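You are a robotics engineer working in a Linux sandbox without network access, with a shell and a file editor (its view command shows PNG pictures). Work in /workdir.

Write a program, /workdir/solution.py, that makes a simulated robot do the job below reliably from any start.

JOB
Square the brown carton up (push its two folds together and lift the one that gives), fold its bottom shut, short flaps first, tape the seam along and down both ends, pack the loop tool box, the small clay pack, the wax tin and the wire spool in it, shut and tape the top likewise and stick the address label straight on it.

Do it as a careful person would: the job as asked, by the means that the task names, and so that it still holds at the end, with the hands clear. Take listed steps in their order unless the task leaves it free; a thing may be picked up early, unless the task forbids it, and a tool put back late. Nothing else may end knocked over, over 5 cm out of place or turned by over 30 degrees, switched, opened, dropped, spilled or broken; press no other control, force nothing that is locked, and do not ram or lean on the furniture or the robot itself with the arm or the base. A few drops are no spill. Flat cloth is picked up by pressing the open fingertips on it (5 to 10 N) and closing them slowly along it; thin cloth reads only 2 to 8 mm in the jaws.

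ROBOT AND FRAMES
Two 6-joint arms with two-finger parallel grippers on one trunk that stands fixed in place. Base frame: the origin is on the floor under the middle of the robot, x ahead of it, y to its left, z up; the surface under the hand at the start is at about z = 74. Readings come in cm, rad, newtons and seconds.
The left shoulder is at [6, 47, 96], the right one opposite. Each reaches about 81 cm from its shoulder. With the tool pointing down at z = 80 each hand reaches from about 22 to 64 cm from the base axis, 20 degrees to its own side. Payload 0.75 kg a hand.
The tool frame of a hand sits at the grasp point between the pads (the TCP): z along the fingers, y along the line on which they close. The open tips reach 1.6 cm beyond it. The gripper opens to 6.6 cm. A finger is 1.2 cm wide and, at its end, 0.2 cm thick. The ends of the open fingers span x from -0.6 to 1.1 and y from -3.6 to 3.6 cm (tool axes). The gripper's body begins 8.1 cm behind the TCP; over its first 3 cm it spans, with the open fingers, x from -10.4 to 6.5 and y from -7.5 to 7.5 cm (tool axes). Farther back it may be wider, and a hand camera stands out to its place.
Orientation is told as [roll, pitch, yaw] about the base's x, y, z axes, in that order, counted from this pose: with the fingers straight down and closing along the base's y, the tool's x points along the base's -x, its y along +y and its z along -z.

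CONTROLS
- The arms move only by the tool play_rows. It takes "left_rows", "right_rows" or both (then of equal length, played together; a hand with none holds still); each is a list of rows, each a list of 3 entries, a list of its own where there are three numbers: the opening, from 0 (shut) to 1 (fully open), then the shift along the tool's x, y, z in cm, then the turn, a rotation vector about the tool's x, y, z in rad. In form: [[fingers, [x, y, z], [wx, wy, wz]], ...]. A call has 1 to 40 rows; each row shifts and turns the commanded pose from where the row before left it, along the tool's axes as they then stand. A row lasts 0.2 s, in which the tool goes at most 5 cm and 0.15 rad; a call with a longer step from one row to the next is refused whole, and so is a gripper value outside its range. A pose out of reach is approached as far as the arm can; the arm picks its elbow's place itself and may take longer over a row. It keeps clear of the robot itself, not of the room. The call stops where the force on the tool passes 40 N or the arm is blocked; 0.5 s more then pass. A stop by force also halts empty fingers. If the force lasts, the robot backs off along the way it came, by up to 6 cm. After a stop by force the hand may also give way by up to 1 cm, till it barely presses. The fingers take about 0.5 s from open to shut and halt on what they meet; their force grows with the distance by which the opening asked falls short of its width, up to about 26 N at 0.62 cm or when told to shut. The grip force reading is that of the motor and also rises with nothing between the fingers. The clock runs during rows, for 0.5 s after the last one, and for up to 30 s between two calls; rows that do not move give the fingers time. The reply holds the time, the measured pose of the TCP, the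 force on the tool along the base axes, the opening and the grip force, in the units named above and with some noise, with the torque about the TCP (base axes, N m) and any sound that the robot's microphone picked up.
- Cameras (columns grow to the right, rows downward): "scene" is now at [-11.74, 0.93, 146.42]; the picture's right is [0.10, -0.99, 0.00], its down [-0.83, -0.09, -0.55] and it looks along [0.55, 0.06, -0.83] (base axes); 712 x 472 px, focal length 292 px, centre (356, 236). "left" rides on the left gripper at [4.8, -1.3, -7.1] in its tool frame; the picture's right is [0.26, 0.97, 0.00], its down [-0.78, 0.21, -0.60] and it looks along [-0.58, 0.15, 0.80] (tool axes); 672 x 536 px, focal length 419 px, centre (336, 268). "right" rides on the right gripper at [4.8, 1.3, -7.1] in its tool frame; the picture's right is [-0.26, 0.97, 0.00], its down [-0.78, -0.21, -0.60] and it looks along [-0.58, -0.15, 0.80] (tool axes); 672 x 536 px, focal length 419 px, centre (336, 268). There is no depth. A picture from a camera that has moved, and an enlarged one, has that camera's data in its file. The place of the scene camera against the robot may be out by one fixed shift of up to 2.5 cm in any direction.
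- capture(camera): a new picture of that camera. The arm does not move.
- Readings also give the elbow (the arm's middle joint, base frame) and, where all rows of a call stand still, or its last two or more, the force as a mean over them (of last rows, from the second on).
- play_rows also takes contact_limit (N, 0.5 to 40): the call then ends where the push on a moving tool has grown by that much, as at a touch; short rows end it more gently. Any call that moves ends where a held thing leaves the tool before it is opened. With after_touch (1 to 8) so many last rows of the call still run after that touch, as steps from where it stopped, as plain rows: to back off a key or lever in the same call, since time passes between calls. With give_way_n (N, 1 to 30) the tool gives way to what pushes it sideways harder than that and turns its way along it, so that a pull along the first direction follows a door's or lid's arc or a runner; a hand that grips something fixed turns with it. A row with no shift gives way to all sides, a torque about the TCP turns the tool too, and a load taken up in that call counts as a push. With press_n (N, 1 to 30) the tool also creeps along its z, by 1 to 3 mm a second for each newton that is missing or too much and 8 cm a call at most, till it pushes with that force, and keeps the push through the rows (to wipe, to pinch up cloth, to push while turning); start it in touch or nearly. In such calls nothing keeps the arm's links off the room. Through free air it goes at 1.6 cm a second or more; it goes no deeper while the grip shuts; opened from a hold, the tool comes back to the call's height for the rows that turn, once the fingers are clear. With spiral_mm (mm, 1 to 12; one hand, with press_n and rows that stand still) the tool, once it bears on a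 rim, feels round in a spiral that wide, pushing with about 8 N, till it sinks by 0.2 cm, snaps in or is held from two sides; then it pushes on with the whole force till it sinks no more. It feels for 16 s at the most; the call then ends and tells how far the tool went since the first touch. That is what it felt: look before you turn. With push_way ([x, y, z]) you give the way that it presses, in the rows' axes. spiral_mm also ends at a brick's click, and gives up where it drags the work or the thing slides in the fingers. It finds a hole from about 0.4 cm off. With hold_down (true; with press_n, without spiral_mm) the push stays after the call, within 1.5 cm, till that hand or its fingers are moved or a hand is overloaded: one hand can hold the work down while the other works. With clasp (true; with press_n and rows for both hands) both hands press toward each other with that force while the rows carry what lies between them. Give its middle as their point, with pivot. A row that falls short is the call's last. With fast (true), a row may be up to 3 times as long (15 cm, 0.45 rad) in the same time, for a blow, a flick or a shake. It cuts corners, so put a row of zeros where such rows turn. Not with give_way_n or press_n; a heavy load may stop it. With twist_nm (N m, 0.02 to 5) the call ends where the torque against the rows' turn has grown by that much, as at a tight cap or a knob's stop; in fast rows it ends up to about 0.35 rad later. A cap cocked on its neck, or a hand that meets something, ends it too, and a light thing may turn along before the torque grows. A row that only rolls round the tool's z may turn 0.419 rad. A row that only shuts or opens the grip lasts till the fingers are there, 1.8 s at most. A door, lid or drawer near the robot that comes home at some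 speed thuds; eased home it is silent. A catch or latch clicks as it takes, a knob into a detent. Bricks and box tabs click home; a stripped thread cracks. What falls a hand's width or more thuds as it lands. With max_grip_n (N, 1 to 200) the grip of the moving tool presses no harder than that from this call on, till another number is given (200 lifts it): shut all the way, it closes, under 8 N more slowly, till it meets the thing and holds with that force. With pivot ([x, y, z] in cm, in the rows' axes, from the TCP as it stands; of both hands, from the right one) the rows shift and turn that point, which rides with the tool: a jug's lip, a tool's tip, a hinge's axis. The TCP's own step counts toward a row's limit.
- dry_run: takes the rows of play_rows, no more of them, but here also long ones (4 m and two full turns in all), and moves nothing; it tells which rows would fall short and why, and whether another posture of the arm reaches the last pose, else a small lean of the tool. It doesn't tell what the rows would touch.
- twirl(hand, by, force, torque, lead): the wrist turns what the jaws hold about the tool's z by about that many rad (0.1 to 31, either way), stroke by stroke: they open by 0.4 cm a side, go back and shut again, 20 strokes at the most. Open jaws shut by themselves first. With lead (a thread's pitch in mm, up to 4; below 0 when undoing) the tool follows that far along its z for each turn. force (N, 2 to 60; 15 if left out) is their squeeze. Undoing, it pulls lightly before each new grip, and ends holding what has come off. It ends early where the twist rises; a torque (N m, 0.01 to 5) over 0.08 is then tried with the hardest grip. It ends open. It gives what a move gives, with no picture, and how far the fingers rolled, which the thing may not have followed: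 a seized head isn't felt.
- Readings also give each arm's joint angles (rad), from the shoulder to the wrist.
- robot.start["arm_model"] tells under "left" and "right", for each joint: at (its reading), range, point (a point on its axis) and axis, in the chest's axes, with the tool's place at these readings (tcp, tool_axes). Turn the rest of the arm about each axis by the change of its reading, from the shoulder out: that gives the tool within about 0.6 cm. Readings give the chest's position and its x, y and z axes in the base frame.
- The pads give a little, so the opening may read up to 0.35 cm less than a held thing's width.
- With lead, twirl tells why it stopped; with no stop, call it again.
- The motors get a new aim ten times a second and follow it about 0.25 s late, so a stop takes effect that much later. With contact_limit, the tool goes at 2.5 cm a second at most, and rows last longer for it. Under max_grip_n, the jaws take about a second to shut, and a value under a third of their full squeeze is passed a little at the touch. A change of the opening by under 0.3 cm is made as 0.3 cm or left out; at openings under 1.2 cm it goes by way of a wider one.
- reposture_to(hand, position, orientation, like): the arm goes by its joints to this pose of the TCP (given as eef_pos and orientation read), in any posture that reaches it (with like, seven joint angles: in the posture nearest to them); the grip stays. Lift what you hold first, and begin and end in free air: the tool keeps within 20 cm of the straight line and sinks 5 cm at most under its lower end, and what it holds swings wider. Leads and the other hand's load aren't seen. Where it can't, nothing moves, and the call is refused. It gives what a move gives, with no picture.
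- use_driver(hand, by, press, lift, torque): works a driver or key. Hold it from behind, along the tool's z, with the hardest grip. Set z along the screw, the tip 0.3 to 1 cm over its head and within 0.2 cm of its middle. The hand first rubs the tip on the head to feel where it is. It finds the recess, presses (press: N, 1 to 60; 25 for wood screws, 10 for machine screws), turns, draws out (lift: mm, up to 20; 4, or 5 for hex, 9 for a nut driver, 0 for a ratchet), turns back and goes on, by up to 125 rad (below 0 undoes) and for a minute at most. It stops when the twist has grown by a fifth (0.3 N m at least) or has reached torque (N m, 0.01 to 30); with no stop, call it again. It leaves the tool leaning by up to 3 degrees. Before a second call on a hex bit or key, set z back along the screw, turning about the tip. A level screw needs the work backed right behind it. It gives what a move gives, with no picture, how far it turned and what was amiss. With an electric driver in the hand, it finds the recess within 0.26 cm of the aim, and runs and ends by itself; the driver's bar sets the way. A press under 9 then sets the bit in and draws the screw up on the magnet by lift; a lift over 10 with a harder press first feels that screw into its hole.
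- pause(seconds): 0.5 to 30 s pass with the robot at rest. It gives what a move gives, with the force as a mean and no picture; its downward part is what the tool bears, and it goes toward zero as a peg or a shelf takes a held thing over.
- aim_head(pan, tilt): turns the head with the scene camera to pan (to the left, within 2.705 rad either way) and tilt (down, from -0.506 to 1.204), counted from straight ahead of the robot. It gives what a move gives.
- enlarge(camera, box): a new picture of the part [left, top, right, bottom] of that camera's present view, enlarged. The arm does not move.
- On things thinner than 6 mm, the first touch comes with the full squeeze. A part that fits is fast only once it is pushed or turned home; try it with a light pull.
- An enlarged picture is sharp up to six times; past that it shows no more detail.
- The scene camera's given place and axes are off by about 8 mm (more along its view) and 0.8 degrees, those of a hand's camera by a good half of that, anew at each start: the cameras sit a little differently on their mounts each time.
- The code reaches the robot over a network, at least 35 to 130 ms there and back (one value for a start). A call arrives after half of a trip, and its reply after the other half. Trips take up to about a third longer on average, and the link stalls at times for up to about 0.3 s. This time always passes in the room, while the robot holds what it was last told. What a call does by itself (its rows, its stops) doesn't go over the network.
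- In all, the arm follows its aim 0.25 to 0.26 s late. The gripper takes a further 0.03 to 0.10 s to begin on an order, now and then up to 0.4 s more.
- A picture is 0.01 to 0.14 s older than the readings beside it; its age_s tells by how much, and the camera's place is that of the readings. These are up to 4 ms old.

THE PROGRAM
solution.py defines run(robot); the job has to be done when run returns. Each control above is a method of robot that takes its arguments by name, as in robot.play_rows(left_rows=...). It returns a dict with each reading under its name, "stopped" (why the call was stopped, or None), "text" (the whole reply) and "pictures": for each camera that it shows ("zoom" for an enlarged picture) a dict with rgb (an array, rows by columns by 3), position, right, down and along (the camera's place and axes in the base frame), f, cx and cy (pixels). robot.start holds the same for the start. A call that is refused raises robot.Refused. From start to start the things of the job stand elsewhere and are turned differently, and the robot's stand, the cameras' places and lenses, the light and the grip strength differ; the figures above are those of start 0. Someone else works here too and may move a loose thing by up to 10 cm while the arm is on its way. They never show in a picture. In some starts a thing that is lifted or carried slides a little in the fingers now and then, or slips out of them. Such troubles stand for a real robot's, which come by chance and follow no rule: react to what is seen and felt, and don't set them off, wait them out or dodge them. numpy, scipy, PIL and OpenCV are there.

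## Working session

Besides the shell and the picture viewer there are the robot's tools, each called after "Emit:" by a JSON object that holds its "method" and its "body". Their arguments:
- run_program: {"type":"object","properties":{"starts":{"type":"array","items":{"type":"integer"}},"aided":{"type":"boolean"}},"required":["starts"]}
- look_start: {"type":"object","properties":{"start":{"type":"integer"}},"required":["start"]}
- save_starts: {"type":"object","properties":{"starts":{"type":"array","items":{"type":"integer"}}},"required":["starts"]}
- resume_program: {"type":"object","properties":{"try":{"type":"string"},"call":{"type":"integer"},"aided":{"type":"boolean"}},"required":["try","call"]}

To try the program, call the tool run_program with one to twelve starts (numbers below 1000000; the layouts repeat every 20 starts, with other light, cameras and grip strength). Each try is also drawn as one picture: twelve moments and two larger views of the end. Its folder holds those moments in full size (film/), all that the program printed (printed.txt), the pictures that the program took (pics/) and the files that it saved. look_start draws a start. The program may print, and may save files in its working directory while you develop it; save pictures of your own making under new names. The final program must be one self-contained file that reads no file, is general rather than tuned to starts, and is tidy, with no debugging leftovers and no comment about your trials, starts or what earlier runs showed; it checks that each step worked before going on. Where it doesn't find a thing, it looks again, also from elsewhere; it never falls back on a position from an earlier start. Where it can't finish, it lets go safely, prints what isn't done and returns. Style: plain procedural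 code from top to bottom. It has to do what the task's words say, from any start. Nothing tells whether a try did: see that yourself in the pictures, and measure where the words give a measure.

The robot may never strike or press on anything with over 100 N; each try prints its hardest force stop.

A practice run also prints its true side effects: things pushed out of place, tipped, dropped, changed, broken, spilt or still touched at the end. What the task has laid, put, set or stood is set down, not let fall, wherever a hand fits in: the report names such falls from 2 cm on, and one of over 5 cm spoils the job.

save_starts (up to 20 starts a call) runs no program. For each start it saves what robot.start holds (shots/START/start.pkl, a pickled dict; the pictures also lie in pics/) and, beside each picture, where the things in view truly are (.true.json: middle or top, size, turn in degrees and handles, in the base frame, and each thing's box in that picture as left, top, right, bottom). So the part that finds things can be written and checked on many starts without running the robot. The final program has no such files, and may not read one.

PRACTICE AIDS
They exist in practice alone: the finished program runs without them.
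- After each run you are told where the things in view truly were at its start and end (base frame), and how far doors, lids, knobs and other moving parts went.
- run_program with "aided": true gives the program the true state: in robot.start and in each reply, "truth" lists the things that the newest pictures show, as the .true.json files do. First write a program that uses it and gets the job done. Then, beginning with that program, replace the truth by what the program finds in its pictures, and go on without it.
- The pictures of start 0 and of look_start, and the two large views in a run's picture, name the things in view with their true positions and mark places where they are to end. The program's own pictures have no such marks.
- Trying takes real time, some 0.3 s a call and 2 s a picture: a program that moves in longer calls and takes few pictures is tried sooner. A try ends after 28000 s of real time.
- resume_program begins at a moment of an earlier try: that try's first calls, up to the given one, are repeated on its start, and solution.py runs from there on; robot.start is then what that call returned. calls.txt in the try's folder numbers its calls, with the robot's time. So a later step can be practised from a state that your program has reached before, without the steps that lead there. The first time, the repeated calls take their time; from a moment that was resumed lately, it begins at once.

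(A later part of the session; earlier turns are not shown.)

Emit:
{"method": "run_program", "body": {"starts": [41,43,46,49,50,52,55,57,58,59,60,64], "aided": true}}

```text
start 41: the program ran to its end; ended at 1498 s after 758 calls; force stops 1, the hardest at 48 N; side effects: none; picture: runs/124_start41/film.png
truly, at the start (base frame, cm): brown carton middle [46.1, -10.1, 74.2], turned -80.0 degrees; loop tool box middle [43.2, 26.8, 75.2], turned 101.0 degrees; brown carton inside top [42.0, -10.9, 81.8], turned -80.0 degrees; small clay pack middle [36.1, 14.3, 75.6], turned -170.0 degrees; wax tin middle [32.1, 5.7, 75.3], turned -168.0 degrees; wire spool middle [56.7, 23.4, 75.7], turned 171.0 degrees; address label middle [59.7, 6.8, 81.5], turned -80.0 degrees; brown carton front bottom flap middle [37.6, -11.6, 74.2], turned to 0.0 degrees (shut 90.0, open 0.0); brown carton left bottom flap middle [37.4, -8.1, 74.8], turned to 0.0 degrees (shut 90.0, open 0.0); brown carton left wall middle [45.5, -6.7, 74.8], turned to 2.0 degrees (shut 90.0, open 0.0); brown carton back bottom flap middle [40.2, -26.4, 75.1], turned to 0.0 degrees (shut 90.0, open 0.0); brown carton back wall middle [48.7, -24.9, 75.1], turned to 178.0 degrees (shut 90.0, open 0.0); brown carton left top flap middle [53.6, -5.3, 74.8], turned to 0.0 degrees (shut 90.0, open 0.0); brown carton front top flap middle [54.6, -8.7, 74.2], turned to 0.0 degrees (shut 90.0, open 0.0); brown carton back top flap middle [57.2, -23.4, 75.1], turned to 0.0 degrees (shut 90.0, open 0.0); lid middle [46.0, 42.5, 84.6], turned -90.0 degrees
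truly, at the end (base frame, cm): brown carton middle [42.0, -7.2, 79.0], turned -83.0 degrees; loop tool box middle [37.8, -7.8, 75.9], turned -84.0 degrees; brown carton inside top [34.4, -8.1, 74.8], turned -83.0 degrees; small clay pack middle [31.3, -8.3, 76.3], turned -84.0 degrees; wax tin middle [31.3, -8.3, 79.2], turned -166.0 degrees; wire spool middle [38.1, -7.8, 78.8], turned 106.0 degrees; address label middle [59.7, 6.8, 81.5], turned -80.0 degrees; lid middle [46.0, 42.5, 84.6], turned -90.0 degrees; lid middle [46.0, -72.0, 84.6], turned -90.0 degrees; shellac tub middle [46.0, 42.5, 79.4], turned -90.0 degrees; clay slip tub middle [46.0, -72.0, 79.4], turned -90.0 degrees; red tape gun middle [49.0, -48.9, 76.9], turned 4.0 degrees
truly, parts that move: brown carton front bottom flap turns from 90 (shut) to 0 (open) degrees: 0 at the start, -26.1 to 90.6 on the way, 89.9 at the end; brown carton left bottom flap turns from 90 (shut) to 0 (open) degrees: 0 at the start, 0 to 159.9 on the way, 89.7 at the end; brown carton left wall turns from 90 (shut) to 0 (open) degrees: 2 at the start, 2 to 135 on the way, 88 at the end; brown carton back bottom flap turns from 90 (shut) to 0 (open) degrees: 0 at the start, -26.5 to 90.8 on the way, 89.9 at the end; brown carton back wall turns from 90 (shut) to 0 (open) degrees: 178 at the start, 45 to 178 on the way, 92 at the end; brown carton left top flap turns from 90 (shut) to 0 (open) degrees: 0 at the start, -0.1 to 163 on the way, 99 at the end; brown carton front top flap turns from 90 (shut) to 0 (open) degrees: 0 at the start, -130.4 to 3.8 on the way, -74.3 at the end; brown carton back top flap turns from 90 (shut) to 0 (open) degrees: 0 at the start, -51.7 to 1.6 on the way, -27.4 at the end
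While trying to spread its long flaps: stopped in row 1 (right hand): the force on the tool passed its limit at 48 N (the readings are from after the stop); the commanded pose is now the measured one
While trying to pack the wax tin: the wax tin has been moved
While trying to fold the top's long flaps: the flap is not in the right hand
While trying to fold the top's long flaps: the flap is not in the right hand
While trying to fold the top's long flaps: the flap is not in the right hand
FAILED fold the top's long flaps

start 43: the program ran to its end; ended at 1593 s after 762 calls; force stops 1, the hardest at 50 N; side effects: none; picture: runs/124_start43/film.png
truly, at the start (base frame, cm): brown carton middle [45.1, -12.6, 74.2], turned -91.0 degrees; loop tool box middle [35.9, 27.6, 75.2], turned 18.0 degrees; brown carton inside top [40.9, -12.6, 81.8], turned -91.0 degrees; small clay pack middle [49.7, 19.0, 75.6], turned 4.0 degrees; wax tin middle [47.7, 9.2, 75.3], turned 6.0 degrees; wire spool middle [40.6, 11.6, 75.7], turned -81.0 degrees; address label middle [62.2, 14.0, 81.5], turned -90.0 degrees; brown carton left bottom flap middle [36.9, -9.0, 74.8], turned to 0.0 degrees (shut 90.0, open 0.0); brown carton front bottom flap middle [36.5, -12.5, 74.2], turned to 0.0 degrees (shut 90.0, open 0.0); brown carton left wall middle [45.2, -9.1, 74.8], turned to 2.0 degrees (shut 90.0, open 0.0); brown carton back bottom flap middle [36.3, -27.5, 75.1], turned to 0.0 degrees (shut 90.0, open 0.0); brown carton back wall middle [45.0, -27.6, 75.1], turned to 178.0 degrees (shut 90.0, open 0.0); lid middle [46.0, 42.5, 84.6], turned -90.0 degrees; brown carton left top flap middle [53.4, -9.2, 74.8], turned to 0.0 degrees (shut 90.0,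 open 0.0); brown carton front top flap middle [53.8, -12.7, 74.2], turned to 0.0 degrees (shut 90.0, open 0.0); brown carton back top flap middle [53.6, -27.7, 75.1], turned to 0.0 degrees (shut 90.0, open 0.0)
truly, at the end (base frame, cm): brown carton middle [41.3, -8.6, 79.0], turned -77.0 degrees; address label middle [31.2, -11.4, 84.0], turned -166.0 degrees; lid middle [46.0, 42.5, 84.6], turned -90.0 degrees; lid middle [46.0, -72.0, 84.6], turned -90.0 degrees; shellac tub middle [46.0, 42.5, 79.4], turned -90.0 degrees; clay slip tub middle [46.0, -72.0, 79.4], turned -90.0 degrees; red tape gun middle [48.6, -48.4, 76.9], turned 5.0 degrees
truly, parts that move: brown carton left bottom flap turns from 90 (shut) to 0 (open) degrees: 0 at the start, -1.2 to 164 on the way, 89.7 at the end; brown carton front bottom flap turns from 90 (shut) to 0 (open) degrees: 0 at the start, -27 to 90.5 on the way, 90 at the end; brown carton left wall turns from 90 (shut) to 0 (open) degrees: 2 at the start, 2 to 135 on the way, 87.4 at the end; brown carton back bottom flap turns from 90 (shut) to 0 (open) degrees: 0 at the start, -26 to 90.6 on the way, 90 at the end; brown carton back wall turns from 90 (shut) to 0 (open) degrees: 178 at the start, 45 to 178 on the way, 92.6 at the end; brown carton left top flap turns from 90 (shut) to 0 (open) degrees: 0 at the start, 0 to 164.1 on the way, 98 at the end; brown carton front top flap turns from 90 (shut) to 0 (open) degrees: 0 at the start, -48.3 to 90.3 on the way, 90.2 at the end; brown carton back top flap turns from 90 (shut) to 0 (open) degrees: 0 at the start, -44.6 to 90.4 on the way, 90.2 at the end
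While trying to fold the top's short flaps: stopped in row 10 (right hand): the force on the tool passed its limit at 50 N (the readings are from after the stop); the commanded pose is now the measured one

start 46: the program ran to its end; ended at 1816 s after 965 calls; force stops 0; side effects: none; picture: runs/124_start46/film.png
truly, at the start (base frame, cm): brown carton middle [43.0, -10.7, 74.2], turned -80.0 degrees; loop tool box middle [42.2, 18.3, 75.2], turned 100.0 degrees; brown carton inside top [38.9, -11.4, 81.8], turned -80.0 degrees; small clay pack middle [32.0, 14.1, 75.6], turned -54.0 degrees; wax tin middle [39.5, 36.2, 75.3], turned -137.0 degrees; wire spool middle [30.4, 30.6, 75.7], turned 36.0 degrees; address label middle [55.0, 20.1, 81.5], turned -83.0 degrees; lid middle [41.0, 47.5, 84.6], turned -90.0 degrees; brown carton left bottom flap middle [34.3, -8.7, 74.8], turned to 0.0 degrees (shut 90.0, open 0.0); brown carton front bottom flap middle [34.5, -12.2, 74.2], turned to 0.0 degrees (shut 90.0, open 0.0); shellac tub middle [41.0, 47.5, 79.4], turned -90.0 degrees; brown carton left wall middle [42.4, -7.3, 74.8], turned to 2.0 degrees (shut 90.0, open 0.0); label feeder middle [57.6, 20.4, 77.7], turned -83.0 degrees; brown carton left top flap middle [50.5, -5.8, 74.8], turned to 0.0 degrees (shut 90.0, open 0.0); brown carton front top flap middle [51.5, -9.2, 74.2], turned to 0.0 degrees (shut 90.0, open 0.0); brown carton back bottom flap middle [37.1, -27.0, 75.1], turned to 0.0 degrees (shut 90.0, open 0.0)
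truly, at the end (base frame, cm): brown carton middle [40.1, -8.3, 79.0], turned -77.0 degrees; wire spool middle [37.5, -8.8, 78.8], turned -115.0 degrees; address label middle [55.0, 20.1, 81.5], turned -83.0 degrees; lid middle [41.0, 47.5, 84.6], turned -90.0 degrees; red tape gun middle [34.1, -59.9, 78.9], turned 76.0 degrees; lid middle [40.8, -67.9, 84.6], turned -111.0 degrees; shellac tub middle [41.0, 47.5, 79.4], turned -90.0 degrees; clay slip tub middle [40.8, -67.9, 79.4], turned -111.0 degrees
truly, parts that move: brown carton left bottom flap turns from 90 (shut) to 0 (open) degrees: 0 at the start, -1.4 to 165.3 on the way, 89.7 at the end; brown carton front bottom flap turns from 90 (shut) to 0 (open) degrees: 0 at the start, -23.6 to 90.6 on the way, 90 at the end; brown carton left wall turns from 90 (shut) to 0 (open) degrees: 2 at the start, 2 to 135 on the way, 87.9 at the end; brown carton left top flap turns from 90 (shut) to 0 (open) degrees: 0 at the start, 0 to 143.1 on the way, 88.7 at the end; brown carton front top flap turns from 90 (shut) to 0 (open) degrees: 0 at the start, -37.9 to 90.4 on the way, 53.3 at the end; brown carton back bottom flap turns from 90 (shut) to 0 (open) degrees: 0 at the start, -26.3 to 90.5 on the way, 90 at the end; brown carton back wall turns from 90 (shut) to 0 (open) degrees: 178 at the start, 45 to 178 on the way, 92.1 at the end; brown carton back top flap turns from 90 (shut) to 0 (open) degrees: 0 at the start, -44.8 to 90.5 on the way, 53.4 at the end
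While trying to tape the bottom: the tape gun is not in the right hand
While trying to turn it over: stopped in row 5 (right hand): the arm was blocked (hand on something outside); the commanded pose is now the measured one
While trying to pack the loop tool box: the loop tool box is not in the left hand
While trying to tape the top: the tape gun is not where it was
While trying to tape the top: the tape gun is not where it was
While trying to tape the top: the tape gun is not where it was
While trying to tape the top: the tape gun is not where it was
While trying to tape the top: the tape gun is not where it was
While trying to tape the top: the tape gun is not where it was
While trying to tape the top: the tape gun is not where it was
FAILED tape the top

start 49: the program ran to its end; ended at 1523 s after 756 calls; force stops 0; side effects: none; picture: runs/124_start49/film.png
truly, at the start (base frame, cm): brown carton middle [37.6, -11.7, 74.2], turned -76.0 degrees; loop tool box middle [33.8, 10.9, 75.2], turned 12.0 degrees; brown carton inside top [33.6, -12.7, 81.8], turned -76.0 degrees; small clay pack middle [58.3, 37.4, 75.6], turned -20.0 degrees; wax tin middle [38.6, 20.4, 75.3], turned 109.0 degrees; wire spool middle [34.5, 31.1, 75.7], turned 176.0 degrees; address label middle [49.4, 16.7, 81.5], turned -65.0 degrees; brown carton left bottom flap middle [28.8, -10.2, 74.8], turned to 0.0 degrees (shut 90.0, open 0.0); brown carton left wall middle [36.8, -8.3, 74.8], turned to 2.0 degrees (shut 90.0, open 0.0); brown carton front bottom flap middle [29.3, -13.7, 74.2], turned to 0.0 degrees (shut 90.0, open 0.0); brown carton left top flap middle [44.8, -6.3, 74.8], turned to 0.0 degrees (shut 90.0, open 0.0); label feeder middle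 [51.8, 17.8, 77.7], turned -65.0 degrees; brown carton front top flap middle [46.0, -9.6, 74.2], turned to 0.0 degrees (shut 90.0, open 0.0); brown carton back bottom flap middle [32.8, -28.3, 75.1], turned to 0.0 degrees (shut 90.0, open 0.0); brown carton back wall middle [41.2, -26.2, 75.1], turned to 178.0 degrees (shut 90.0, open 0.0); lid middle [41.0, 47.5, 84.6], turned -90.0 degrees
truly, at the end (base frame, cm): brown carton middle [40.7, -8.6, 79.0], turned -78.0 degrees; address label middle [30.2, -11.0, 84.0], turned -167.0 degrees; lid middle [41.0, 47.5, 84.6], turned -90.0 degrees; lid middle [41.0, -67.0, 84.6], turned -90.0 degrees; shellac tub middle [41.0, 47.5, 79.4], turned -90.0 degrees; clay slip tub middle [41.0, -67.0, 79.4], turned -90.0 degrees; red tape gun middle [43.7, -42.9, 76.9], turned 7.0 degrees
truly, parts that move: brown carton left bottom flap turns from 90 (shut) to 0 (open) degrees: 0 at the start, -1.3 to 161.2 on the way, 89.7 at the end; brown carton left wall turns from 90 (shut) to 0 (open) degrees: 2 at the start, 2 to 135 on the way, 87.5 at the end; brown carton front bottom flap turns from 90 (shut) to 0 (open) degrees: 0 at the start, -25.1 to 90.4 on the way, 90 at the end; brown carton left top flap turns from 90 (shut) to 0 (open) degrees: 0 at the start, 0 to 163.8 on the way, 98.8 at the end; brown carton front top flap turns from 90 (shut) to 0 (open) degrees: 0 at the start, -51.9 to 90.6 on the way, 90.5 at the end; brown carton back bottom flap turns from 90 (shut) to 0 (open) degrees: 0 at the start, -24.7 to 90.5 on the way, 90 at the end; brown carton back wall turns from 90 (shut) to 0 (open) degrees: 178 at the start, 45 to 178 on the way, 92.5 at the end; brown carton back top flap turns from 90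 (shut) to 0 (open) degrees: 0 at the start, -44.5 to 90.6 on the way, 90.5 at the end

start 50: the program ran to its end; ended at 2235 s after 1149 calls; force stops 0; side effects: none; picture: runs/124_start50/film.png
truly, at the start (base frame, cm): loop tool box middle [42.5, 21.7, 75.2], turned -135.0 degrees; brown carton inside top [43.7, -3.4, 81.8], turned -142.0 degrees; small clay pack middle [34.4, 9.8, 75.6], turned -152.0 degrees; wax tin middle [29.3, 34.7, 75.3], turned 20.0 degrees; wire spool middle [39.2, 32.2, 75.7], turned -14.0 degrees; address label middle [56.8, 20.9, 81.5], turned -91.0 degrees; brown carton back bottom flap middle [29.2, -9.2, 75.1], turned to 0.0 degrees (shut 90.0, open 0.0); brown carton front bottom flap middle [41.0, 0.0, 74.2], turned to 0.0 degrees (shut 90.0, open 0.0); brown carton back wall middle [34.5, -16.0, 75.1], turned to 178.0 degrees (shut 90.0, open 0.0); brown carton left bottom flap middle [44.0, 1.9, 74.8], turned to 0.0 degrees (shut 90.0, open 0.0); lid middle [41.0, 47.5, 84.6], turned -90.0 degrees; brown carton left wall middle [49.1, -4.6, 74.8], turned to 2.0 degrees (shut 90.0, open 0.0); brown carton back top flap middle [39.8, -22.8, 75.1], turned to 0.0 degrees (shut 90.0, open 0.0); shellac tub middle [41.0, 47.5, 79.4], turned -90.0 degrees; brown carton front top flap middle [51.7, -13.6, 74.2], turned to 0.0 degrees (shut 90.0, open 0.0); brown carton left top flap middle [54.2, -11.1, 74.8], turned to 0.0 degrees (shut 90.0, open 0.0)
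truly, at the end (base frame, cm): brown carton middle [41.2, -8.7, 79.0], turned -77.0 degrees; wax tin middle [30.5, -11.1, 79.2], turned 83.0 degrees; wire spool middle [38.0, -9.9, 78.8], turned -131.0 degrees; address label middle [56.8, 20.9, 81.5], turned -91.0 degrees; lid middle [41.0, 47.5, 84.6], turned -90.0 degrees; lid middle [41.0, -67.0, 84.6], turned -90.0 degrees; shellac tub middle [41.0, 47.5, 79.4], turned -90.0 degrees; red tape gun middle [35.4, -47.2, 76.7], turned 120.0 degrees; clay slip tub middle [41.0, -67.0, 79.4], turned -90.0 degrees
truly, parts that move: brown carton back bottom flap turns from 90 (shut) to 0 (open) degrees: 0 at the start, -25.5 to 90.5 on the way, 90 at the end; brown carton front bottom flap turns from 90 (shut) to 0 (open) degrees: 0 at the start, -25.9 to 90.8 on the way, 90 at the end; brown carton back wall turns from 90 (shut) to 0 (open) degrees: 178 at the start, 45 to 178 on the way, 92.5 at the end; brown carton left bottom flap turns from 90 (shut) to 0 (open) degrees: 0 at the start, -1.4 to 165.3 on the way, 89.7 at the end; brown carton left wall turns from 90 (shut) to 0 (open) degrees: 2 at the start, 2 to 135 on the way, 87.5 at the end; brown carton back top flap turns from 90 (shut) to 0 (open) degrees: 0 at the start, -51.8 to 90.6 on the way, 53.4 at the end; brown carton front top flap turns from 90 (shut) to 0 (open) degrees: 0 at the start, -52.6 to 90.5 on the way, 53.4 at the end; brown carton left top flap turns from 90 (shut) to 0 (open) degrees: 0 at the start, 0 to 161.8 on the way, 97.1 at the end
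While trying to make room: the clay pack is not in the left hand
While trying to tape the bottom: the tape gun is not in the right hand
While trying to tape the top: the tape gun is not where it was
While trying to tape the top: the tape gun was not found
While trying to tape the top: the tape gun was not found
While trying to tape the top: the tape gun was not found
While trying to tape the top: the tape gun was not found
While trying to tape the top: the tape gun was not found
While trying to tape the top: the tape gun was not found
FAILED tape the top

start 52: the program ran to its end; ended at 1775 s after 851 calls; force stops 0; side effects: none; picture: runs/124_start52/film.png
truly, at the start (base frame, cm): brown carton middle [46.8, -9.1, 74.2], turned -77.0 degrees; loop tool box middle [45.8, 16.2, 75.2], turned 32.0 degrees; brown carton inside top [42.7, -10.0, 81.8], turned -77.0 degrees; small clay pack middle [32.6, 15.7, 75.6], turned 1.0 degrees; wax tin middle [33.3, 30.4, 75.3], turned -177.0 degrees; wire spool middle [54.8, 31.3, 75.7], turned -152.0 degrees; address label middle [59.9, 14.1, 81.5], turned -76.0 degrees; brown carton left bottom flap middle [38.0, -7.5, 74.8], turned to 0.0 degrees (shut 90.0, open 0.0); brown carton front bottom flap middle [38.4, -11.0, 74.2], turned to 0.0 degrees (shut 90.0, open 0.0); brown carton left wall middle [46.0, -5.7, 74.8], turned to 2.0 degrees (shut 90.0, open 0.0); lid middle [46.0, 47.5, 84.6], turned -90.0 degrees; brown carton back bottom flap middle [41.7, -25.6, 75.1], turned to 0.0 degrees (shut 90.0, open 0.0); brown carton left top flap middle [54.1, -3.9, 74.8], turned to 0.0 degrees (shut 90.0, open 0.0); brown carton back wall middle [50.1, -23.7, 75.1], turned to 178.0 degrees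 (shut 90.0, open 0.0); shellac tub middle [46.0, 47.5, 79.4], turned -90.0 degrees; label feeder middle [62.4, 14.8, 77.7], turned -76.0 degrees
truly, at the end (base frame, cm): brown carton middle [41.3, -8.2, 79.0], turned -74.0 degrees; address label middle [31.0, -11.2, 84.0], turned -163.0 degrees; lid middle [46.0, 47.5, 84.6], turned -90.0 degrees; lid middle [46.0, -67.0, 84.6], turned -90.0 degrees; shellac tub middle [46.0, 47.5, 79.4], turned -90.0 degrees; clay slip tub middle [46.0, -67.0, 79.4], turned -90.0 degrees; red tape gun middle [49.8, -43.3, 76.9], turned 5.0 degrees
truly, parts that move: brown carton left bottom flap turns from 90 (shut) to 0 (open) degrees: 0 at the start, 0 to 169.4 on the way, 89.7 at the end; brown carton front bottom flap turns from 90 (shut) to 0 (open) degrees: 0 at the start, -26.4 to 90.8 on the way, 90 at the end; brown carton left wall turns from 90 (shut) to 0 (open) degrees: 2 at the start, 2 to 135 on the way, 87.4 at the end; brown carton back bottom flap turns from 90 (shut) to 0 (open) degrees: 0 at the start, -25.4 to 90.6 on the way, 90 at the end; brown carton left top flap turns from 90 (shut) to 0 (open) degrees: 0 at the start, 0 to 162.4 on the way, 97.7 at the end; brown carton back wall turns from 90 (shut) to 0 (open) degrees: 178 at the start, 45 to 178 on the way, 92.6 at the end; brown carton front top flap turns from 90 (shut) to 0 (open) degrees: 0 at the start, -46.4 to 90.5 on the way, 90.4 at the end; brown carton back top flap turns from 90 (shut) to 0 (open) degrees: 0 at the start, -45.9 to 90.5 on the way, 90.3 at the end
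While trying to calibrate on the flat carton: the flat carton has been moved
While trying to pack the loop tool box: the loop tool box has been moved

start 55: the program ran to its end; ended at 1557 s after 775 calls; force stops 0; side effects: none; picture: runs/124_start55/film.png
truly, at the start (base frame, cm): brown carton middle [44.5, -11.6, 74.2], turned -93.0 degrees; loop tool box middle [38.7, 16.7, 75.2], turned -25.0 degrees; brown carton inside top [40.3, -11.4, 81.8], turned -93.0 degrees; small clay pack middle [34.4, 29.3, 75.6], turned -71.0 degrees; wax tin middle [49.8, 26.8, 75.3], turned -18.0 degrees; wire spool middle [38.2, 7.1, 75.7], turned -124.0 degrees; address label middle [55.6, 11.7, 81.5], turned -96.0 degrees; brown carton left bottom flap middle [36.5, -7.7, 74.8], turned to 0.0 degrees (shut 90.0, open 0.0); brown carton front bottom flap middle [35.9, -11.2, 74.2], turned to 0.0 degrees (shut 90.0, open 0.0); brown carton left wall middle [44.7, -8.1, 74.8], turned to 2.0 degrees (shut 90.0, open 0.0); brown carton back bottom flap middle [35.2, -26.2, 75.1], turned to 0.0 degrees (shut 90.0, open 0.0); lid middle [41.0, 42.5, 84.6], turned -90.0 degrees; brown carton back wall middle [43.9, -26.6, 75.1], turned to 178.0 degrees (shut 90.0, open 0.0); brown carton left top flap middle [52.9, -8.5, 74.8], turned to 0.0 degrees (shut 90.0, open 0.0); brown carton front top flap middle [53.2, -12.0, 74.2], turned to 0.0 degrees (shut 90.0, open 0.0); brown carton back top flap middle [52.5, -27.0, 75.1], turned to 0.0 degrees (shut 90.0, open 0.0)
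truly, at the end (base frame, cm): brown carton middle [39.7, -8.1, 79.0], turned -75.0 degrees; address label middle [28.8, -11.2, 84.0], turned -165.0 degrees; lid middle [41.0, 42.5, 84.6], turned -90.0 degrees; lid middle [41.0, -72.0, 84.6], turned -90.0 degrees; shellac tub middle [41.0, 42.5, 79.4], turned -90.0 degrees; clay slip tub middle [41.0, -72.0, 79.4], turned -90.0 degrees; red tape gun middle [44.0, -48.2, 76.9], turned 6.0 degrees
truly, parts that move: brown carton left bottom flap turns from 90 (shut) to 0 (open) degrees: 0 at the start, 0 to 165 on the way, 89.7 at the end; brown carton front bottom flap turns from 90 (shut) to 0 (open) degrees: 0 at the start, -26.6 to 90.9 on the way, 90 at the end; brown carton left wall turns from 90 (shut) to 0 (open) degrees: 2 at the start, 2 to 135 on the way, 88.7 at the end; brown carton back bottom flap turns from 90 (shut) to 0 (open) degrees: 0 at the start, -26 to 90.9 on the way, 90 at the end; brown carton back wall turns from 90 (shut) to 0 (open) degrees: 178 at the start, 45 to 178 on the way, 91.3 at the end; brown carton left top flap turns from 90 (shut) to 0 (open) degrees: 0 at the start, 0 to 161.5 on the way, 95.2 at the end; brown carton front top flap turns from 90 (shut) to 0 (open) degrees: 0 at the start, -46.9 to 90.6 on the way, 90.5 at the end; brown carton back top flap turns from 90 (shut) to 0 (open) degrees: 0 at the start, -47.5 to 90.8 on the way, 90.6 at the end
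While trying to pack the loop tool box: the loop tool box has been moved

start 57: the program ran to its end; ended at 1737 s after 867 calls; force stops 0; side effects: none; picture: runs/124_start57/film.png
truly, at the start (base frame, cm): brown carton middle [45.6, -11.7, 74.2], turned -98.0 degrees; loop tool box middle [46.5, 9.3, 75.2], turned 88.0 degrees; brown carton inside top [41.4, -11.1, 81.8], turned -98.0 degrees; small clay pack middle [35.8, 16.9, 75.6], turned -118.0 degrees; wax tin middle [32.1, 35.3, 75.3], turned -13.0 degrees; wire spool middle [54.0, 28.0, 75.7], turned 33.0 degrees; address label middle [57.4, 12.9, 81.5], turned -70.0 degrees; brown carton front bottom flap middle [37.0, -10.5, 74.2], turned to 0.0 degrees (shut 90.0, open 0.0); brown carton left bottom flap middle [37.9, -7.1, 74.8], turned to 0.0 degrees (shut 90.0, open 0.0); brown carton left wall middle [46.1, -8.2, 74.8], turned to 2.0 degrees (shut 90.0, open 0.0); brown carton back bottom flap middle [35.0, -25.3, 75.1], turned to 0.0 degrees (shut 90.0, open 0.0); brown carton back wall middle [43.5, -26.5, 75.1], turned to 178.0 degrees (shut 90.0, open 0.0); brown carton left top flap middle [54.2, -9.3, 74.8], turned to 0.0 degrees (shut 90.0, open 0.0); brown carton front top flap middle [54.1, -12.9, 74.2], turned to 0.0 degrees (shut 90.0, open 0.0); brown carton back top flap middle [52.1, -27.7, 75.1], turned to 0.0 degrees (shut 90.0, open 0.0); lid middle [46.0, 42.5, 84.6], turned -90.0 degrees
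truly, at the end (base frame, cm): brown carton middle [40.7, -8.8, 79.0], turned -76.0 degrees; address label middle [30.1, -10.6, 84.0], turned -167.0 degrees; lid middle [46.0, 42.5, 84.6], turned -90.0 degrees; lid middle [46.0, -72.0, 84.6], turned -90.0 degrees; shellac tub middle [46.0, 42.5, 79.4], turned -90.0 degrees; clay slip tub middle [46.0, -72.0, 79.4], turned -90.0 degrees; red tape gun middle [49.1, -47.8, 76.9], turned 5.0 degrees
truly, parts that move: brown carton front bottom flap turns from 90 (shut) to 0 (open) degrees: 0 at the start, -24.9 to 90.6 on the way, 90 at the end; brown carton left bottom flap turns from 90 (shut) to 0 (open) degrees: 0 at the start, 0 to 163.7 on the way, 89.7 at the end; brown carton left wall turns from 90 (shut) to 0 (open) degrees: 2 at the start, 2 to 135 on the way, 87.4 at the end; brown carton back bottom flap turns from 90 (shut) to 0 (open) degrees: 0 at the start, -24.8 to 90.7 on the way, 90 at the end; brown carton back wall turns from 90 (shut) to 0 (open) degrees: 178 at the start, 45 to 178 on the way, 92.6 at the end; brown carton left top flap turns from 90 (shut) to 0 (open) degrees: 0 at the start, -1.4 to 166.1 on the way, 101 at the end; brown carton front top flap turns from 90 (shut) to 0 (open) degrees: 0 at the start, -43.5 to 90.6 on the way, 90.5 at the end; brown carton back top flap turns from 90 (shut) to 0 (open) degrees: 0 at the start, -45.6 to 90.6 on the way, 90.5 at the end

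start 58: the program ran to its end; ended at 1601 s after 802 calls; force stops 0; side effects: none; picture: runs/124_start58/film.png
truly, at the start (base frame, cm): brown carton middle [41.4, -12.8, 74.2], turned -88.0 degrees; loop tool box middle [44.2, 18.0, 75.2], turned 78.0 degrees; brown carton inside top [37.2, -12.9, 81.8], turned -88.0 degrees; small clay pack middle [33.1, 5.3, 75.6], turned -74.0 degrees; wax tin middle [33.5, 16.5, 75.3], turned -65.0 degrees; wire spool middle [61.2, 26.7, 75.7], turned -144.0 degrees; address label middle [60.3, 8.8, 81.5], turned -62.0 degrees; lid middle [46.0, 42.5, 84.6], turned -90.0 degrees; shellac tub middle [46.0, 42.5, 79.4], turned -90.0 degrees; brown carton left bottom flap middle [33.0, -9.5, 74.8], turned to 0.0 degrees (shut 90.0, open 0.0); brown carton front bottom flap middle [32.7, -13.1, 74.2], turned to 0.0 degrees (shut 90.0, open 0.0); brown carton left wall middle [41.2, -9.3, 74.8], turned to 2.0 degrees (shut 90.0, open 0.0); label feeder middle [62.7, 10.0, 77.7], turned -62.0 degrees; brown carton back bottom flap middle [33.3, -28.0, 75.1], turned to 0.0 degrees (shut 90.0, open 0.0); brown carton back wall middle [41.9, -27.7, 75.1], turned to 178.0 degrees (shut 90.0, open 0.0); brown carton left top flap middle [49.5, -9.0, 74.8], turned to 0.0 degrees (shut 90.0, open 0.0)
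truly, at the end (base frame, cm): brown carton middle [41.3, -8.1, 79.0], turned -75.0 degrees; address label middle [30.4, -9.9, 84.0], turned -164.0 degrees; lid middle [46.0, 42.5, 84.6], turned -90.0 degrees; lid middle [46.0, -72.0, 84.6], turned -90.0 degrees; shellac tub middle [46.0, 42.5, 79.4], turned -90.0 degrees; clay slip tub middle [46.0, -72.0, 79.4], turned -90.0 degrees; red tape gun middle [48.7, -48.3, 76.9], turned 7.0 degrees
truly, parts that move: brown carton left bottom flap turns from 90 (shut) to 0 (open) degrees: 0 at the start, -1.3 to 164.6 on the way, 89.7 at the end; brown carton front bottom flap turns from 90 (shut) to 0 (open) degrees: 0 at the start, -26.8 to 90.4 on the way, 90 at the end; brown carton left wall turns from 90 (shut) to 0 (open) degrees: 2 at the start, 2 to 135 on the way, 87.5 at the end; brown carton back bottom flap turns from 90 (shut) to 0 (open) degrees: 0 at the start, -25.7 to 90.5 on the way, 90 at the end; brown carton back wall turns from 90 (shut) to 0 (open) degrees: 178 at the start, 45 to 178 on the way, 92.5 at the end; brown carton left top flap turns from 90 (shut) to 0 (open) degrees: 0 at the start, 0 to 162.5 on the way, 93.9 at the end; brown carton front top flap turns from 90 (shut) to 0 (open) degrees: 0 at the start, -46.6 to 90.4 on the way, 90.3 at the end; brown carton right bottom flap turns from 90 (shut) to 0 (open) degrees: -0 at the start, -0.2 to 172 on the way, 89.7 at the end
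While trying to make room: the clay pack has been moved

start 59: the program ran to its end; ended at 1814 s after 867 calls; force stops 0; side effects: none; picture: runs/124_start59/film.png
truly, at the start (base frame, cm): brown carton middle [47.5, -7.6, 74.2], turned -126.0 degrees; loop tool box middle [62.6, 32.0, 75.2], turned 79.0 degrees; brown carton inside top [44.1, -5.1, 81.8], turned -126.0 degrees; small clay pack middle [45.7, 31.7, 75.6], turned 161.0 degrees; wax tin middle [28.1, 27.8, 75.3], turned 97.0 degrees; wire spool middle [31.7, 13.7, 75.7], turned 171.0 degrees; address label middle [53.5, 15.0, 81.5], turned -76.0 degrees; lid middle [41.0, 47.5, 84.6], turned -90.0 degrees; brown carton back bottom flap middle [31.7, -14.6, 75.1], turned to 0.0 degrees (shut 90.0, open 0.0); shellac tub middle [41.0, 47.5, 79.4], turned -90.0 degrees; brown carton back wall middle [38.7, -19.7, 75.1], turned to 178.0 degrees (shut 90.0, open 0.0); brown carton front bottom flap middle [40.5, -2.5, 74.2], turned to 0.0 degrees (shut 90.0, open 0.0); label feeder middle [56.0, 15.7, 77.7], turned -76.0 degrees; brown carton left bottom flap middle [42.9, 0.1, 74.8], turned to 0.0 degrees (shut 90.0, open 0.0); brown carton left wall middle [49.6, -4.7, 74.8], turned to 2.0 degrees (shut 90.0, open 0.0); brown carton back top flap middle [45.7, -24.8, 75.1], turned to 0.0 degrees (shut 90.0, open 0.0)
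truly, at the end (base frame, cm): brown carton middle [41.4, -8.2, 79.0], turned -76.0 degrees; address label middle [31.0, -11.1, 84.0], turned -166.0 degrees; lid middle [41.0, 47.5, 84.6], turned -90.0 degrees; lid middle [41.0, -67.0, 84.6], turned -90.0 degrees; shellac tub middle [41.0, 47.5, 79.4], turned -90.0 degrees; clay slip tub middle [41.0, -67.0, 79.4], turned -90.0 degrees; red tape gun middle [43.9, -43.2, 76.9], turned 6.0 degrees
truly, parts that move: brown carton back bottom flap turns from 90 (shut) to 0 (open) degrees: 0 at the start, -25.3 to 90.9 on the way, 90 at the end; brown carton back wall turns from 90 (shut) to 0 (open) degrees: 178 at the start, 45 to 178 on the way, 91.2 at the end; brown carton front bottom flap turns from 90 (shut) to 0 (open) degrees: 0 at the start, -25 to 91.1 on the way, 90 at the end; brown carton left bottom flap turns from 90 (shut) to 0 (open) degrees: 0 at the start, 0 to 168.4 on the way, 89.7 at the end; brown carton left wall turns from 90 (shut) to 0 (open) degrees: 2 at the start, 2 to 135 on the way, 88.8 at the end; brown carton back top flap turns from 90 (shut) to 0 (open) degrees: 0 at the start, -46.6 to 90.9 on the way, 90.6 at the end; brown carton front top flap turns from 90 (shut) to 0 (open) degrees: 0 at the start, -48.4 to 90.6 on the way, 90.5 at the end; brown carton left top flap turns from 90 (shut) to 0 (open) degrees: 0 at the start, 0 to 145.1 on the way, 94 at the end

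start 60: the program ran to its end; ended at 2214 s after 1072 calls; force stops 1, the hardest at 40 N; side effects: none; picture: runs/124_start60/film.png
truly, at the start (base frame, cm): loop tool box middle [46.4, 32.8, 75.2], turned 85.0 degrees; brown carton inside top [46.0, -1.6, 81.8], turned -109.0 degrees; small clay pack middle [29.3, 13.8, 75.6], turned 82.0 degrees; wax tin middle [46.7, 16.0, 75.3], turned -165.0 degrees; wire spool middle [64.1, 35.3, 75.7], turned 173.0 degrees; address label middle [60.9, 23.7, 81.5], turned -104.0 degrees; brown carton back bottom flap middle [36.8, -14.3, 75.1], turned to 0.0 degrees (shut 90.0, open 0.0); brown carton front bottom flap middle [41.8, -0.1, 74.2], turned to 0.0 degrees (shut 90.0, open 0.0); brown carton back wall middle [45.0, -17.2, 75.1], turned to 178.0 degrees (shut 90.0, open 0.0); brown carton left bottom flap middle [43.4, 3.0, 74.8], turned to 0.0 degrees (shut 90.0, open 0.0); brown carton left wall middle [51.1, 0.3, 74.8], turned to 2.0 degrees (shut 90.0, open 0.0); brown carton back top flap middle [53.1, -20.0, 75.1], turned to 0.0 degrees (shut 90.0, open 0.0); label feeder middle [63.4, 23.1, 77.7], turned -104.0 degrees; brown carton front top flap middle [58.1, -5.9, 74.2], turned to 0.0 degrees (shut 90.0, open 0.0); brown carton left top flap middle [58.9, -2.5, 74.8], turned to 0.0 degrees (shut 90.0, open 0.0); lid middle [46.0, 52.5, 84.6], turned -90.0 degrees
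truly, at the end (base frame, cm): brown carton middle [41.6, -8.6, 79.0], turned -73.0 degrees; address label middle [30.8, -12.2, 84.0], turned -164.0 degrees; lid middle [46.0, 52.5, 84.6], turned -90.0 degrees; lid middle [46.0, -62.0, 84.6], turned -90.0 degrees; shellac tub middle [46.0, 52.5, 79.4], turned -90.0 degrees; clay slip tub middle [46.0, -62.0, 79.4], turned -90.0 degrees
truly, parts that move: brown carton back bottom flap turns from 90 (shut) to 0 (open) degrees: 0 at the start, -26.1 to 90.7 on the way, 90 at the end; brown carton front bottom flap turns from 90 (shut) to 0 (open) degrees: 0 at the start, -26.3 to 90.6 on the way, 90 at the end; brown carton back wall turns from 90 (shut) to 0 (open) degrees: 178 at the start, 45 to 178 on the way, 91.2 at the end; brown carton left bottom flap turns from 90 (shut) to 0 (open) degrees: 0 at the start, -0.9 to 158.1 on the way, 89.7 at the end; brown carton left wall turns from 90 (shut) to 0 (open) degrees: 2 at the start, 2 to 135 on the way, 88.8 at the end; brown carton back top flap turns from 90 (shut) to 0 (open) degrees: 0 at the start, -35.4 to 90.8 on the way, 90.6 at the end; brown carton front top flap turns from 90 (shut) to 0 (open) degrees: 0 at the start, -33.7 to 90.6 on the way, 90.6 at the end; brown carton left top flap turns from 90 (shut) to 0 (open) degrees: 0 at the start, 0 to 163.8 on the way, 96.7 at the end
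While trying to square the carton up: stopped in row 16 (right hand): the force on the tool passed its limit at 40 N (the readings are from after the stop); the commanded pose is now the measured one
While trying to tape the bottom: the tape gun has slid in the jaws

start 64: the program ran to its end; ended at 2550 s after 1232 calls; force stops 0; side effects: none; picture: runs/124_start64/film.png
truly, at the start (base frame, cm): brown carton middle [36.7, -13.4, 74.2], turned -68.0 degrees; loop tool box middle [40.3, 20.0, 75.2], turned 6.0 degrees; brown carton inside top [32.8, -15.0, 81.8], turned -68.0 degrees; small clay pack middle [42.4, 32.2, 75.6], turned -3.0 degrees; wax tin middle [33.5, 11.7, 75.3], turned 110.0 degrees; wire spool middle [32.1, 27.7, 75.7], turned 2.0 degrees; address label middle [58.5, 19.2, 81.5], turned -104.0 degrees; lid middle [46.0, 42.5, 84.6], turned -90.0 degrees; brown carton left bottom flap middle [27.8, -13.3, 74.8], turned to 0.0 degrees (shut 90.0, open 0.0); label feeder middle [61.0, 18.6, 77.7], turned -104.0 degrees; brown carton left wall middle [35.4, -10.2, 74.8], turned to 2.0 degrees (shut 90.0, open 0.0); shellac tub middle [46.0, 42.5, 79.4], turned -90.0 degrees; brown carton front bottom flap middle [28.7, -16.7, 74.2], turned to 0.0 degrees (shut 90.0, open 0.0); brown carton left top flap middle [43.0, -7.1, 74.8], turned to 0.0 degrees (shut 90.0, open 0.0); brown carton front top flap middle [44.7, -10.2, 74.2], turned to 0.0 degrees (shut 90.0, open 0.0); brown carton back bottom flap middle [34.4, -30.6, 75.1], turned to 0.0 degrees (shut 90.0, open 0.0)
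truly, at the end (base frame, cm): brown carton middle [40.6, -8.5, 79.0], turned -78.0 degrees; address label middle [30.4, -11.1, 84.0], turned -168.0 degrees; lid middle [46.0, 42.5, 84.6], turned -90.0 degrees; lid middle [46.0, -72.0, 84.6], turned -90.0 degrees; shellac tub middle [46.0, 42.5, 79.4], turned -90.0 degrees; clay slip tub middle [46.0, -72.0, 79.4], turned -90.0 degrees
truly, parts that move: brown carton left bottom flap turns from 90 (shut) to 0 (open) degrees: 0 at the start, -1.2 to 157.1 on the way, 89.7 at the end; brown carton left wall turns from 90 (shut) to 0 (open) degrees: 2 at the start, 2 to 135 on the way, 87.5 at the end; brown carton front bottom flap turns from 90 (shut) to 0 (open) degrees: 0 at the start, -24.9 to 90.5 on the way, 90 at the end; brown carton left top flap turns from 90 (shut) to 0 (open) degrees: 0 at the start, 0 to 165.3 on the way, 100.5 at the end; brown carton front top flap turns from 90 (shut) to 0 (open) degrees: 0 at the start, -59.7 to 90.6 on the way, 90.5 at the end; brown carton back bottom flap turns from 90 (shut) to 0 (open) degrees: 0 at the start, -24.9 to 90.5 on the way, 90 at the end; brown carton back wall turns from 90 (shut) to 0 (open) degrees: 178 at the start, 45 to 178 on the way, 92.5 at the end; brown carton back top flap turns from 90 (shut) to 0 (open) degrees: 0 at the start, -47.8 to 90.6 on the way, 90.4 at the end
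While trying to make room: the wax tin is not in the left hand
While trying to tape the bottom: the tape gun is not in the right hand
While trying to pack the wire spool: the wire spool has been moved
```

```bash
cd /workdir; for s in 46 50 64 60; do echo "=== $s"; awk '/== done 6/{p=1} p{print} /== (done|FAILED) 7/{exit}' runs/124_start$s/log.txt | grep -v "^ *File\|~~~" | sed 's/  */ /g; s/ q \[.*\]//; s/ er \[[^]]*\]//; s/array//g' | cut -c1-140 | awk '/heard/{printf "%s", $0; next}1' | sed "s/ TEXT \['heard://g; s/'\]//g" | head -24; done
```

```text
=== 46
== done 6 fold the bottom's long flaps tries 1 call 245 t 549.3
[248] carton [ 33.8 -10.5 11.4 -2.1 56. 50. 101.5 97. ] 0.63 0.96 rb96
[254] carton [ 34.1 -10.5 11.2 -1.3 90. 90. 90. 90. ] 0.53 0.92 lb100 lw87 fb91 bb90 lt0 rb96 bt0 ft1
[257] gun 0.67 [ 36. -45.5 6. ] None
[268] note slant 6.4 [-2.9 0. -0.7] 218.0
[274] tape [ -1.6 -4.7 -32. ] r [-1.8 0.2 -4.4] F [-3. -4. 0.] L [ 2. -2. 19.] w 2.18 20.3
 [275] rip, rip[275] tape wall r [-0.2 -0.8 4.6] F [ 1. 1. -10.] L [ 2. -4. 18.] w 2.47 19.9
[279] note slant 3.6 [-3.9 0.1 -0.6] 218.0
 [280] rip[280] tape down r [1.9 0. 1.8] F [-0. -0. 10.] L [ 2. -6. 17.] w 2.18 20.0
 [281] rip [282] rip [283] rip[283] tape [9. 1.2 7. ] r [ 8.9 -0.1 1.8] F [-1. -6. 8.] L [ 1. -3. 18.] w 2.18 20.0
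 [291] rip [292] rip [293] rip [294] rip [295] rip [296] rip[296] tape [22.2 1.2 7. ] r [22.2 0.1 1.8] F [-0. -7. 4.] L [-1. 0. 13.] w 2.18 19.9
[299] note slant 4.7 [-3.8 0.1 -0.6] 218.0
[303] tape [24.4 -1.7 55. ] r [24.6 0. -0.9] F [ -0. -10. -3.] L [-0. 0. 12.] w 2.18 20.3
 [305] rip, rip[305] tape wall r [24.5 -0.3 -5.5] F [-1. 7. -1.] L [ 2. -2. 18.] w 2.77 20.1
[306] tape cut r [27.6 -0.2 -6.1] F [ 1. 13. -4.] L [ 2. -1. 17.] w 2.77 20.2
 [308] snap [315] STOP stopped in row 8 (right hand): the held thing left the tool; the commanded pose is now the measured one
[315] MISHAP the tape gun is not in the right hand
[315] at l tip [ 24.5 55.1 108.2] e [-0.3 0.1 -0.2] F [-0. -1. -1.] w 1.69
[315] at r tip [ 44.6 -43. 108.9] e [-2.8 3.5 6.3] F [ 0. -0. 1.] w 0.0
where return_gun:368 < tape_seam:547
[331] carton [ 34. -10.5 10.9 -1.9 84. 42. 90. 90. ] 0.54 1.00 rb96
[332] note tint [3.3 3.3 3.3 3.2 3.3 3.3 3.3 3.3 3.3]
[335] note tint [2.2 1.9 1.8]
[339] note tint [3.1 2.9 3. ]
=== 50
== done 6 fold the bottom's long flaps tries 1 call 313 t 691.0
[316] carton [ 33.6 -10.6 9.9 0.4 51.5 48.5 99.5 91.5] 0.65 0.96 rb97
[325] clasp l tip [33.5 1.8 86.2] e [ 0. 0.2 -0.1] F [-1. 11. 2.] w 0.87
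[325] clasp r tip [ 38.8 -20.7 86.5] e [-0. -0.1 0. ] F [ -1. -14. 4.] w 6.61
[330] carton [ 33.1 -10.2 15.2 -1.7 52.5 50. 99.5 91.5] 0.65 0.96 rb97
[338] carton [ 33.2 -10.2 15. -1.5 90. 90. 90. 90. ] 0.51 0.90 lb100 lw87 fb91 bb90 rb97 lt0 ft1 bt1
[341] gun 0.68 [ 34.6 -45.6 5.2] None
[351] note slant 9.2 [-3.6 0.2 -0.6] 217.0
[356] tape [ -1.6 -4.7 -32. ] r [-1.6 0.2 -4.4] F [-2. -4. -3.] L [ 1. -3. 17.] w 2.17 32.7
 [357] rip, rip, rip[357] tape wall r [ 1.8 -0.6 7. ] F [ 1. 1. -10.] L [ 1. -4. 17.] w 2.17 33.0
[361] note slant 6.6 [-4.5 0.3 -0.5] 217.0
[362] tape down r [ 1.9 -0.3 1.1] F [0. 2. 6.] L [ 3. -4. 16.] w 2.17 32.7
 [363] rip [364] rip [365] rip[365] tape [9. 1.2 7. ] r [ 9. -0. 1.1] F [-1. -6. 3.] L [ 2. -2. 18.] w 2.17 32.8
 [373] rip [374] rip [375] rip [376] rip [377] rip [378] rip[378] tape [22.2 1.2 7. ] r [22.3 0. 1.1] F [ 1. -6. 4.] L [ 2. -0. 16.] w 2.17 32.6
[381] note slant 7.8 [-4.5 0.2 -0.5] 217.0
[385] tape [24.4 -1.7 55. ] r [24.5 0.1 -1.8] F [ -0. -11. -2.] L [ 2. -0. 16.] w 2.17 33.3
 [387] rip[387] tape wall r [22.7 -0.5 -4. ] F [-1. 6. 0.] L [-1. 0. 20.] w 2.51 33.0
[388] tape cut r [23.4 -0.1 -5.7] F [ 0. 8. -6.] L [-1. 0. 20.] w 2.43 33.3
 [391] snap[399] note slant 6.3 [-5.1 0.1 -0.6] 217.0
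[406] carton [ 33.8 -10.5 18.2 -1.5 86. 90.5 90. 90. ] 0.58 1.00 rb97
[407] note tint [3.6 3.7 3.6 3.6 3.6 3.6 3.7 3.7 3.8]
[410] note tint [ 2.4 -0.2 0.1]
[414] note tint [3.9 3.7 3.6]
[418] gun 0.68 [ 34.6 -45.4 6. ] ('err', ([-8.7, -2.5]), 0)
=== 64
== done 6 fold the bottom's long flaps tries 1 call 315 t 673.6
[318] carton [ 33.2 -10.8 9.4 -2.8 55. 50. 95. 98.5] 0.64 0.94 rb97
[326] clasp l tip [33.9 1.9 86.2] e [ 0.4 0.3 -0.2] F [-1. 15. 3.] w 0.68
[326] clasp r tip [ 39.2 -20.9 86.6] e [ 0.4 -0.3 0.2] F [ -0. -17. 4.] w 6.54
[331] carton [ 33.5 -10.3 13.9 -2.1 61.5 52.5 95. 98.5] 0.62 0.94 rb97
[337] carton [ 33.6 -10.3 13.9 -2.8 90. 90. 90. 90. ] 0.52 0.91 lb95 lw87 fb90 bb90 rb97 lt0 ft0 bt2
[340] gun 0.68 [ 40. -50.9 4.6] None
[350] note slant 7.6 [-3.1 0.1 -0.7] 216.0
[356] tape [ -1.6 -4.7 -32. ] r [-1.6 0.2 -4.6] F [-2. -3. -4.] L [-2. 2. 20.] w 2.16 24.5
 [357] rip, rip[357] tape wall r [ 1.6 -0.7 6.8] F [ 1. 2. -10.] L [ 1. -2. 20.] w 2.24 25.0
[361] note slant 5.5 [-4.1 0.2 -0.6] 216.0
 [362] rip[362] tape down r [ 1.9 -0.1 1.4] F [ 1. -0. 9.] L [ 2. -6. 18.] w 2.18 25.1
 [363] rip [364] rip[365] tape [9. 1.2 7. ] r [8.9 0. 1.2] F [ 0. -5. 5.] L [-0. -2. 19.] w 2.18 25.5
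 [378] snap[380] tape [22.2 1.2 7. ] r [22.2 -0.1 1. ] F [-0. -6. 2.] L [ 0. 0. 16.] w 2.16 24.2
[383] note slant 8.5 [-3.9 0.2 -0.7] 216.0
[387] tape [24.4 -1.7 55. ] r [24.6 -0. -1.8] F [ -0. -10. -3.] L [ 1. -0. 13.] w 2.16 24.6
 [389] rip, rip[389] tape wall r [22.8 -0.2 -4.5] F [-2. 4. -2.] L [-3. 2. 18.] w 2.58 25.1
[390] tape cut r [24.8 0. -6.1] F [-0. 9. -6.] L [-2. 1. 18.] w 2.56 25.0
 [393] snap[401] note slant 6.3 [-4.6 0.1 -0.6] 216.0
[403] MISHAP the tape gun is not in the right hand
[403] at l tip [ 24.8 55.1 108. ] e [ 0. 0.2 -0.4] F [3. 1. 0.] w 1.66
[403] at r tip [ 42.7 -50.4 75.2] e [0.8 0.2 0.4] F [2. 0. 1.] w 1.46
where return_gun:373 < tape_seam:547
[421] carton [ 34.8 -10.8 19.5 -2.4 87. 91. 90. 90. ] 0.61 0.99 rb97
=== 60
== done 6 fold the bottom's long flaps tries 1 call 286 t 636.4
[289] carton [ 33.8 -10.5 9.9 -0.8 55. 48.5 104.5 97.5] 0.66 0.96 rb96
[301] clasp l tip [33.6 1.7 87. ] e [0.1 0. 0.5] F [-1. 12. 2.] w 0.85
[301] clasp r tip [ 39.1 -20.9 86.9] e [ 0.3 -0.3 0.5] F [ -6. -16. 19.] w 6.56
[306] carton [ 32.6 -10.4 15.8 -2.2 51. 50. 104.5 97.5] 0.65 0.96 rb96
[313] carton [ 32.8 -10.3 15.8 -3.4 90. 90. 90. 90. ] 0.55 0.92 lb96 lw87 fb90 bb90 rb96 lt0 ft-1 bt2
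[316] gun 0.68 [ 40.8 -40.6 5.2] None
[328] note slant 34.9 [-0.7 -0.9 -2.2] 221.0
[328] MISHAP the tape gun has slid in the jaws
[328] at l tip [30.9 -4.4 91.4] e [-0. 0.2 -0.4] F [-2. 1. 18.] w 4.28
[328] at r tip [ 42.4 -35.9 100.8] e [ 0.1 0.1 -0.1] F [ 5. -1. -8.] w 2.21
where sense_gun:399 < start_seam:481 < tape_seam:537
[337] note slant 27.1 [-0.7 -0.8 -1.9] 218.0
[358] carton [ 32.8 -10. 15.4 -0.8 53. 49.5 90. 90. ] 0.66 0.96 rb96
[359] note tint [-0.2 -0.2 -0.1 0. -0. 0. 0. 0. -0.3]
[362] note tint [ 0.1 0.2 -0. ]
[366] note tint [ 0.1 -0. -0. ]
[370] gun 0.67 [ 49.3 -39.3 6.5] None
[373] carton [ 32.8 -10. 15.8 -0.9 52.5 52. 90. 90. ] 0.66 0.96 rb96
[380] carton [ 32.8 -10. 16.1 -1.7 90. 90. 90. 90. ] 0.54 0.92 lb96 lw89 fb91 bb91 rb96 lt1 ft-1 bt2
[383] gun 0.69 [ 49.3 -39.3 6.4] None
[392] note slant 10.6 [-3.1 -0.2 -0.9] 218.0
[397] tape [ -1.6 -4.7 -32. ] r [-1.8 -0.8 -5.1] F [ 0. -1. -10.] L [-1. 1. 17.] w 2.18 33.1
 [398] rip, rip[398] tape wall r [ 1.8 -1. 7.1] F [ -0. 1. -10.] L [-2. 1. 16.] w 2.21 33.3
```

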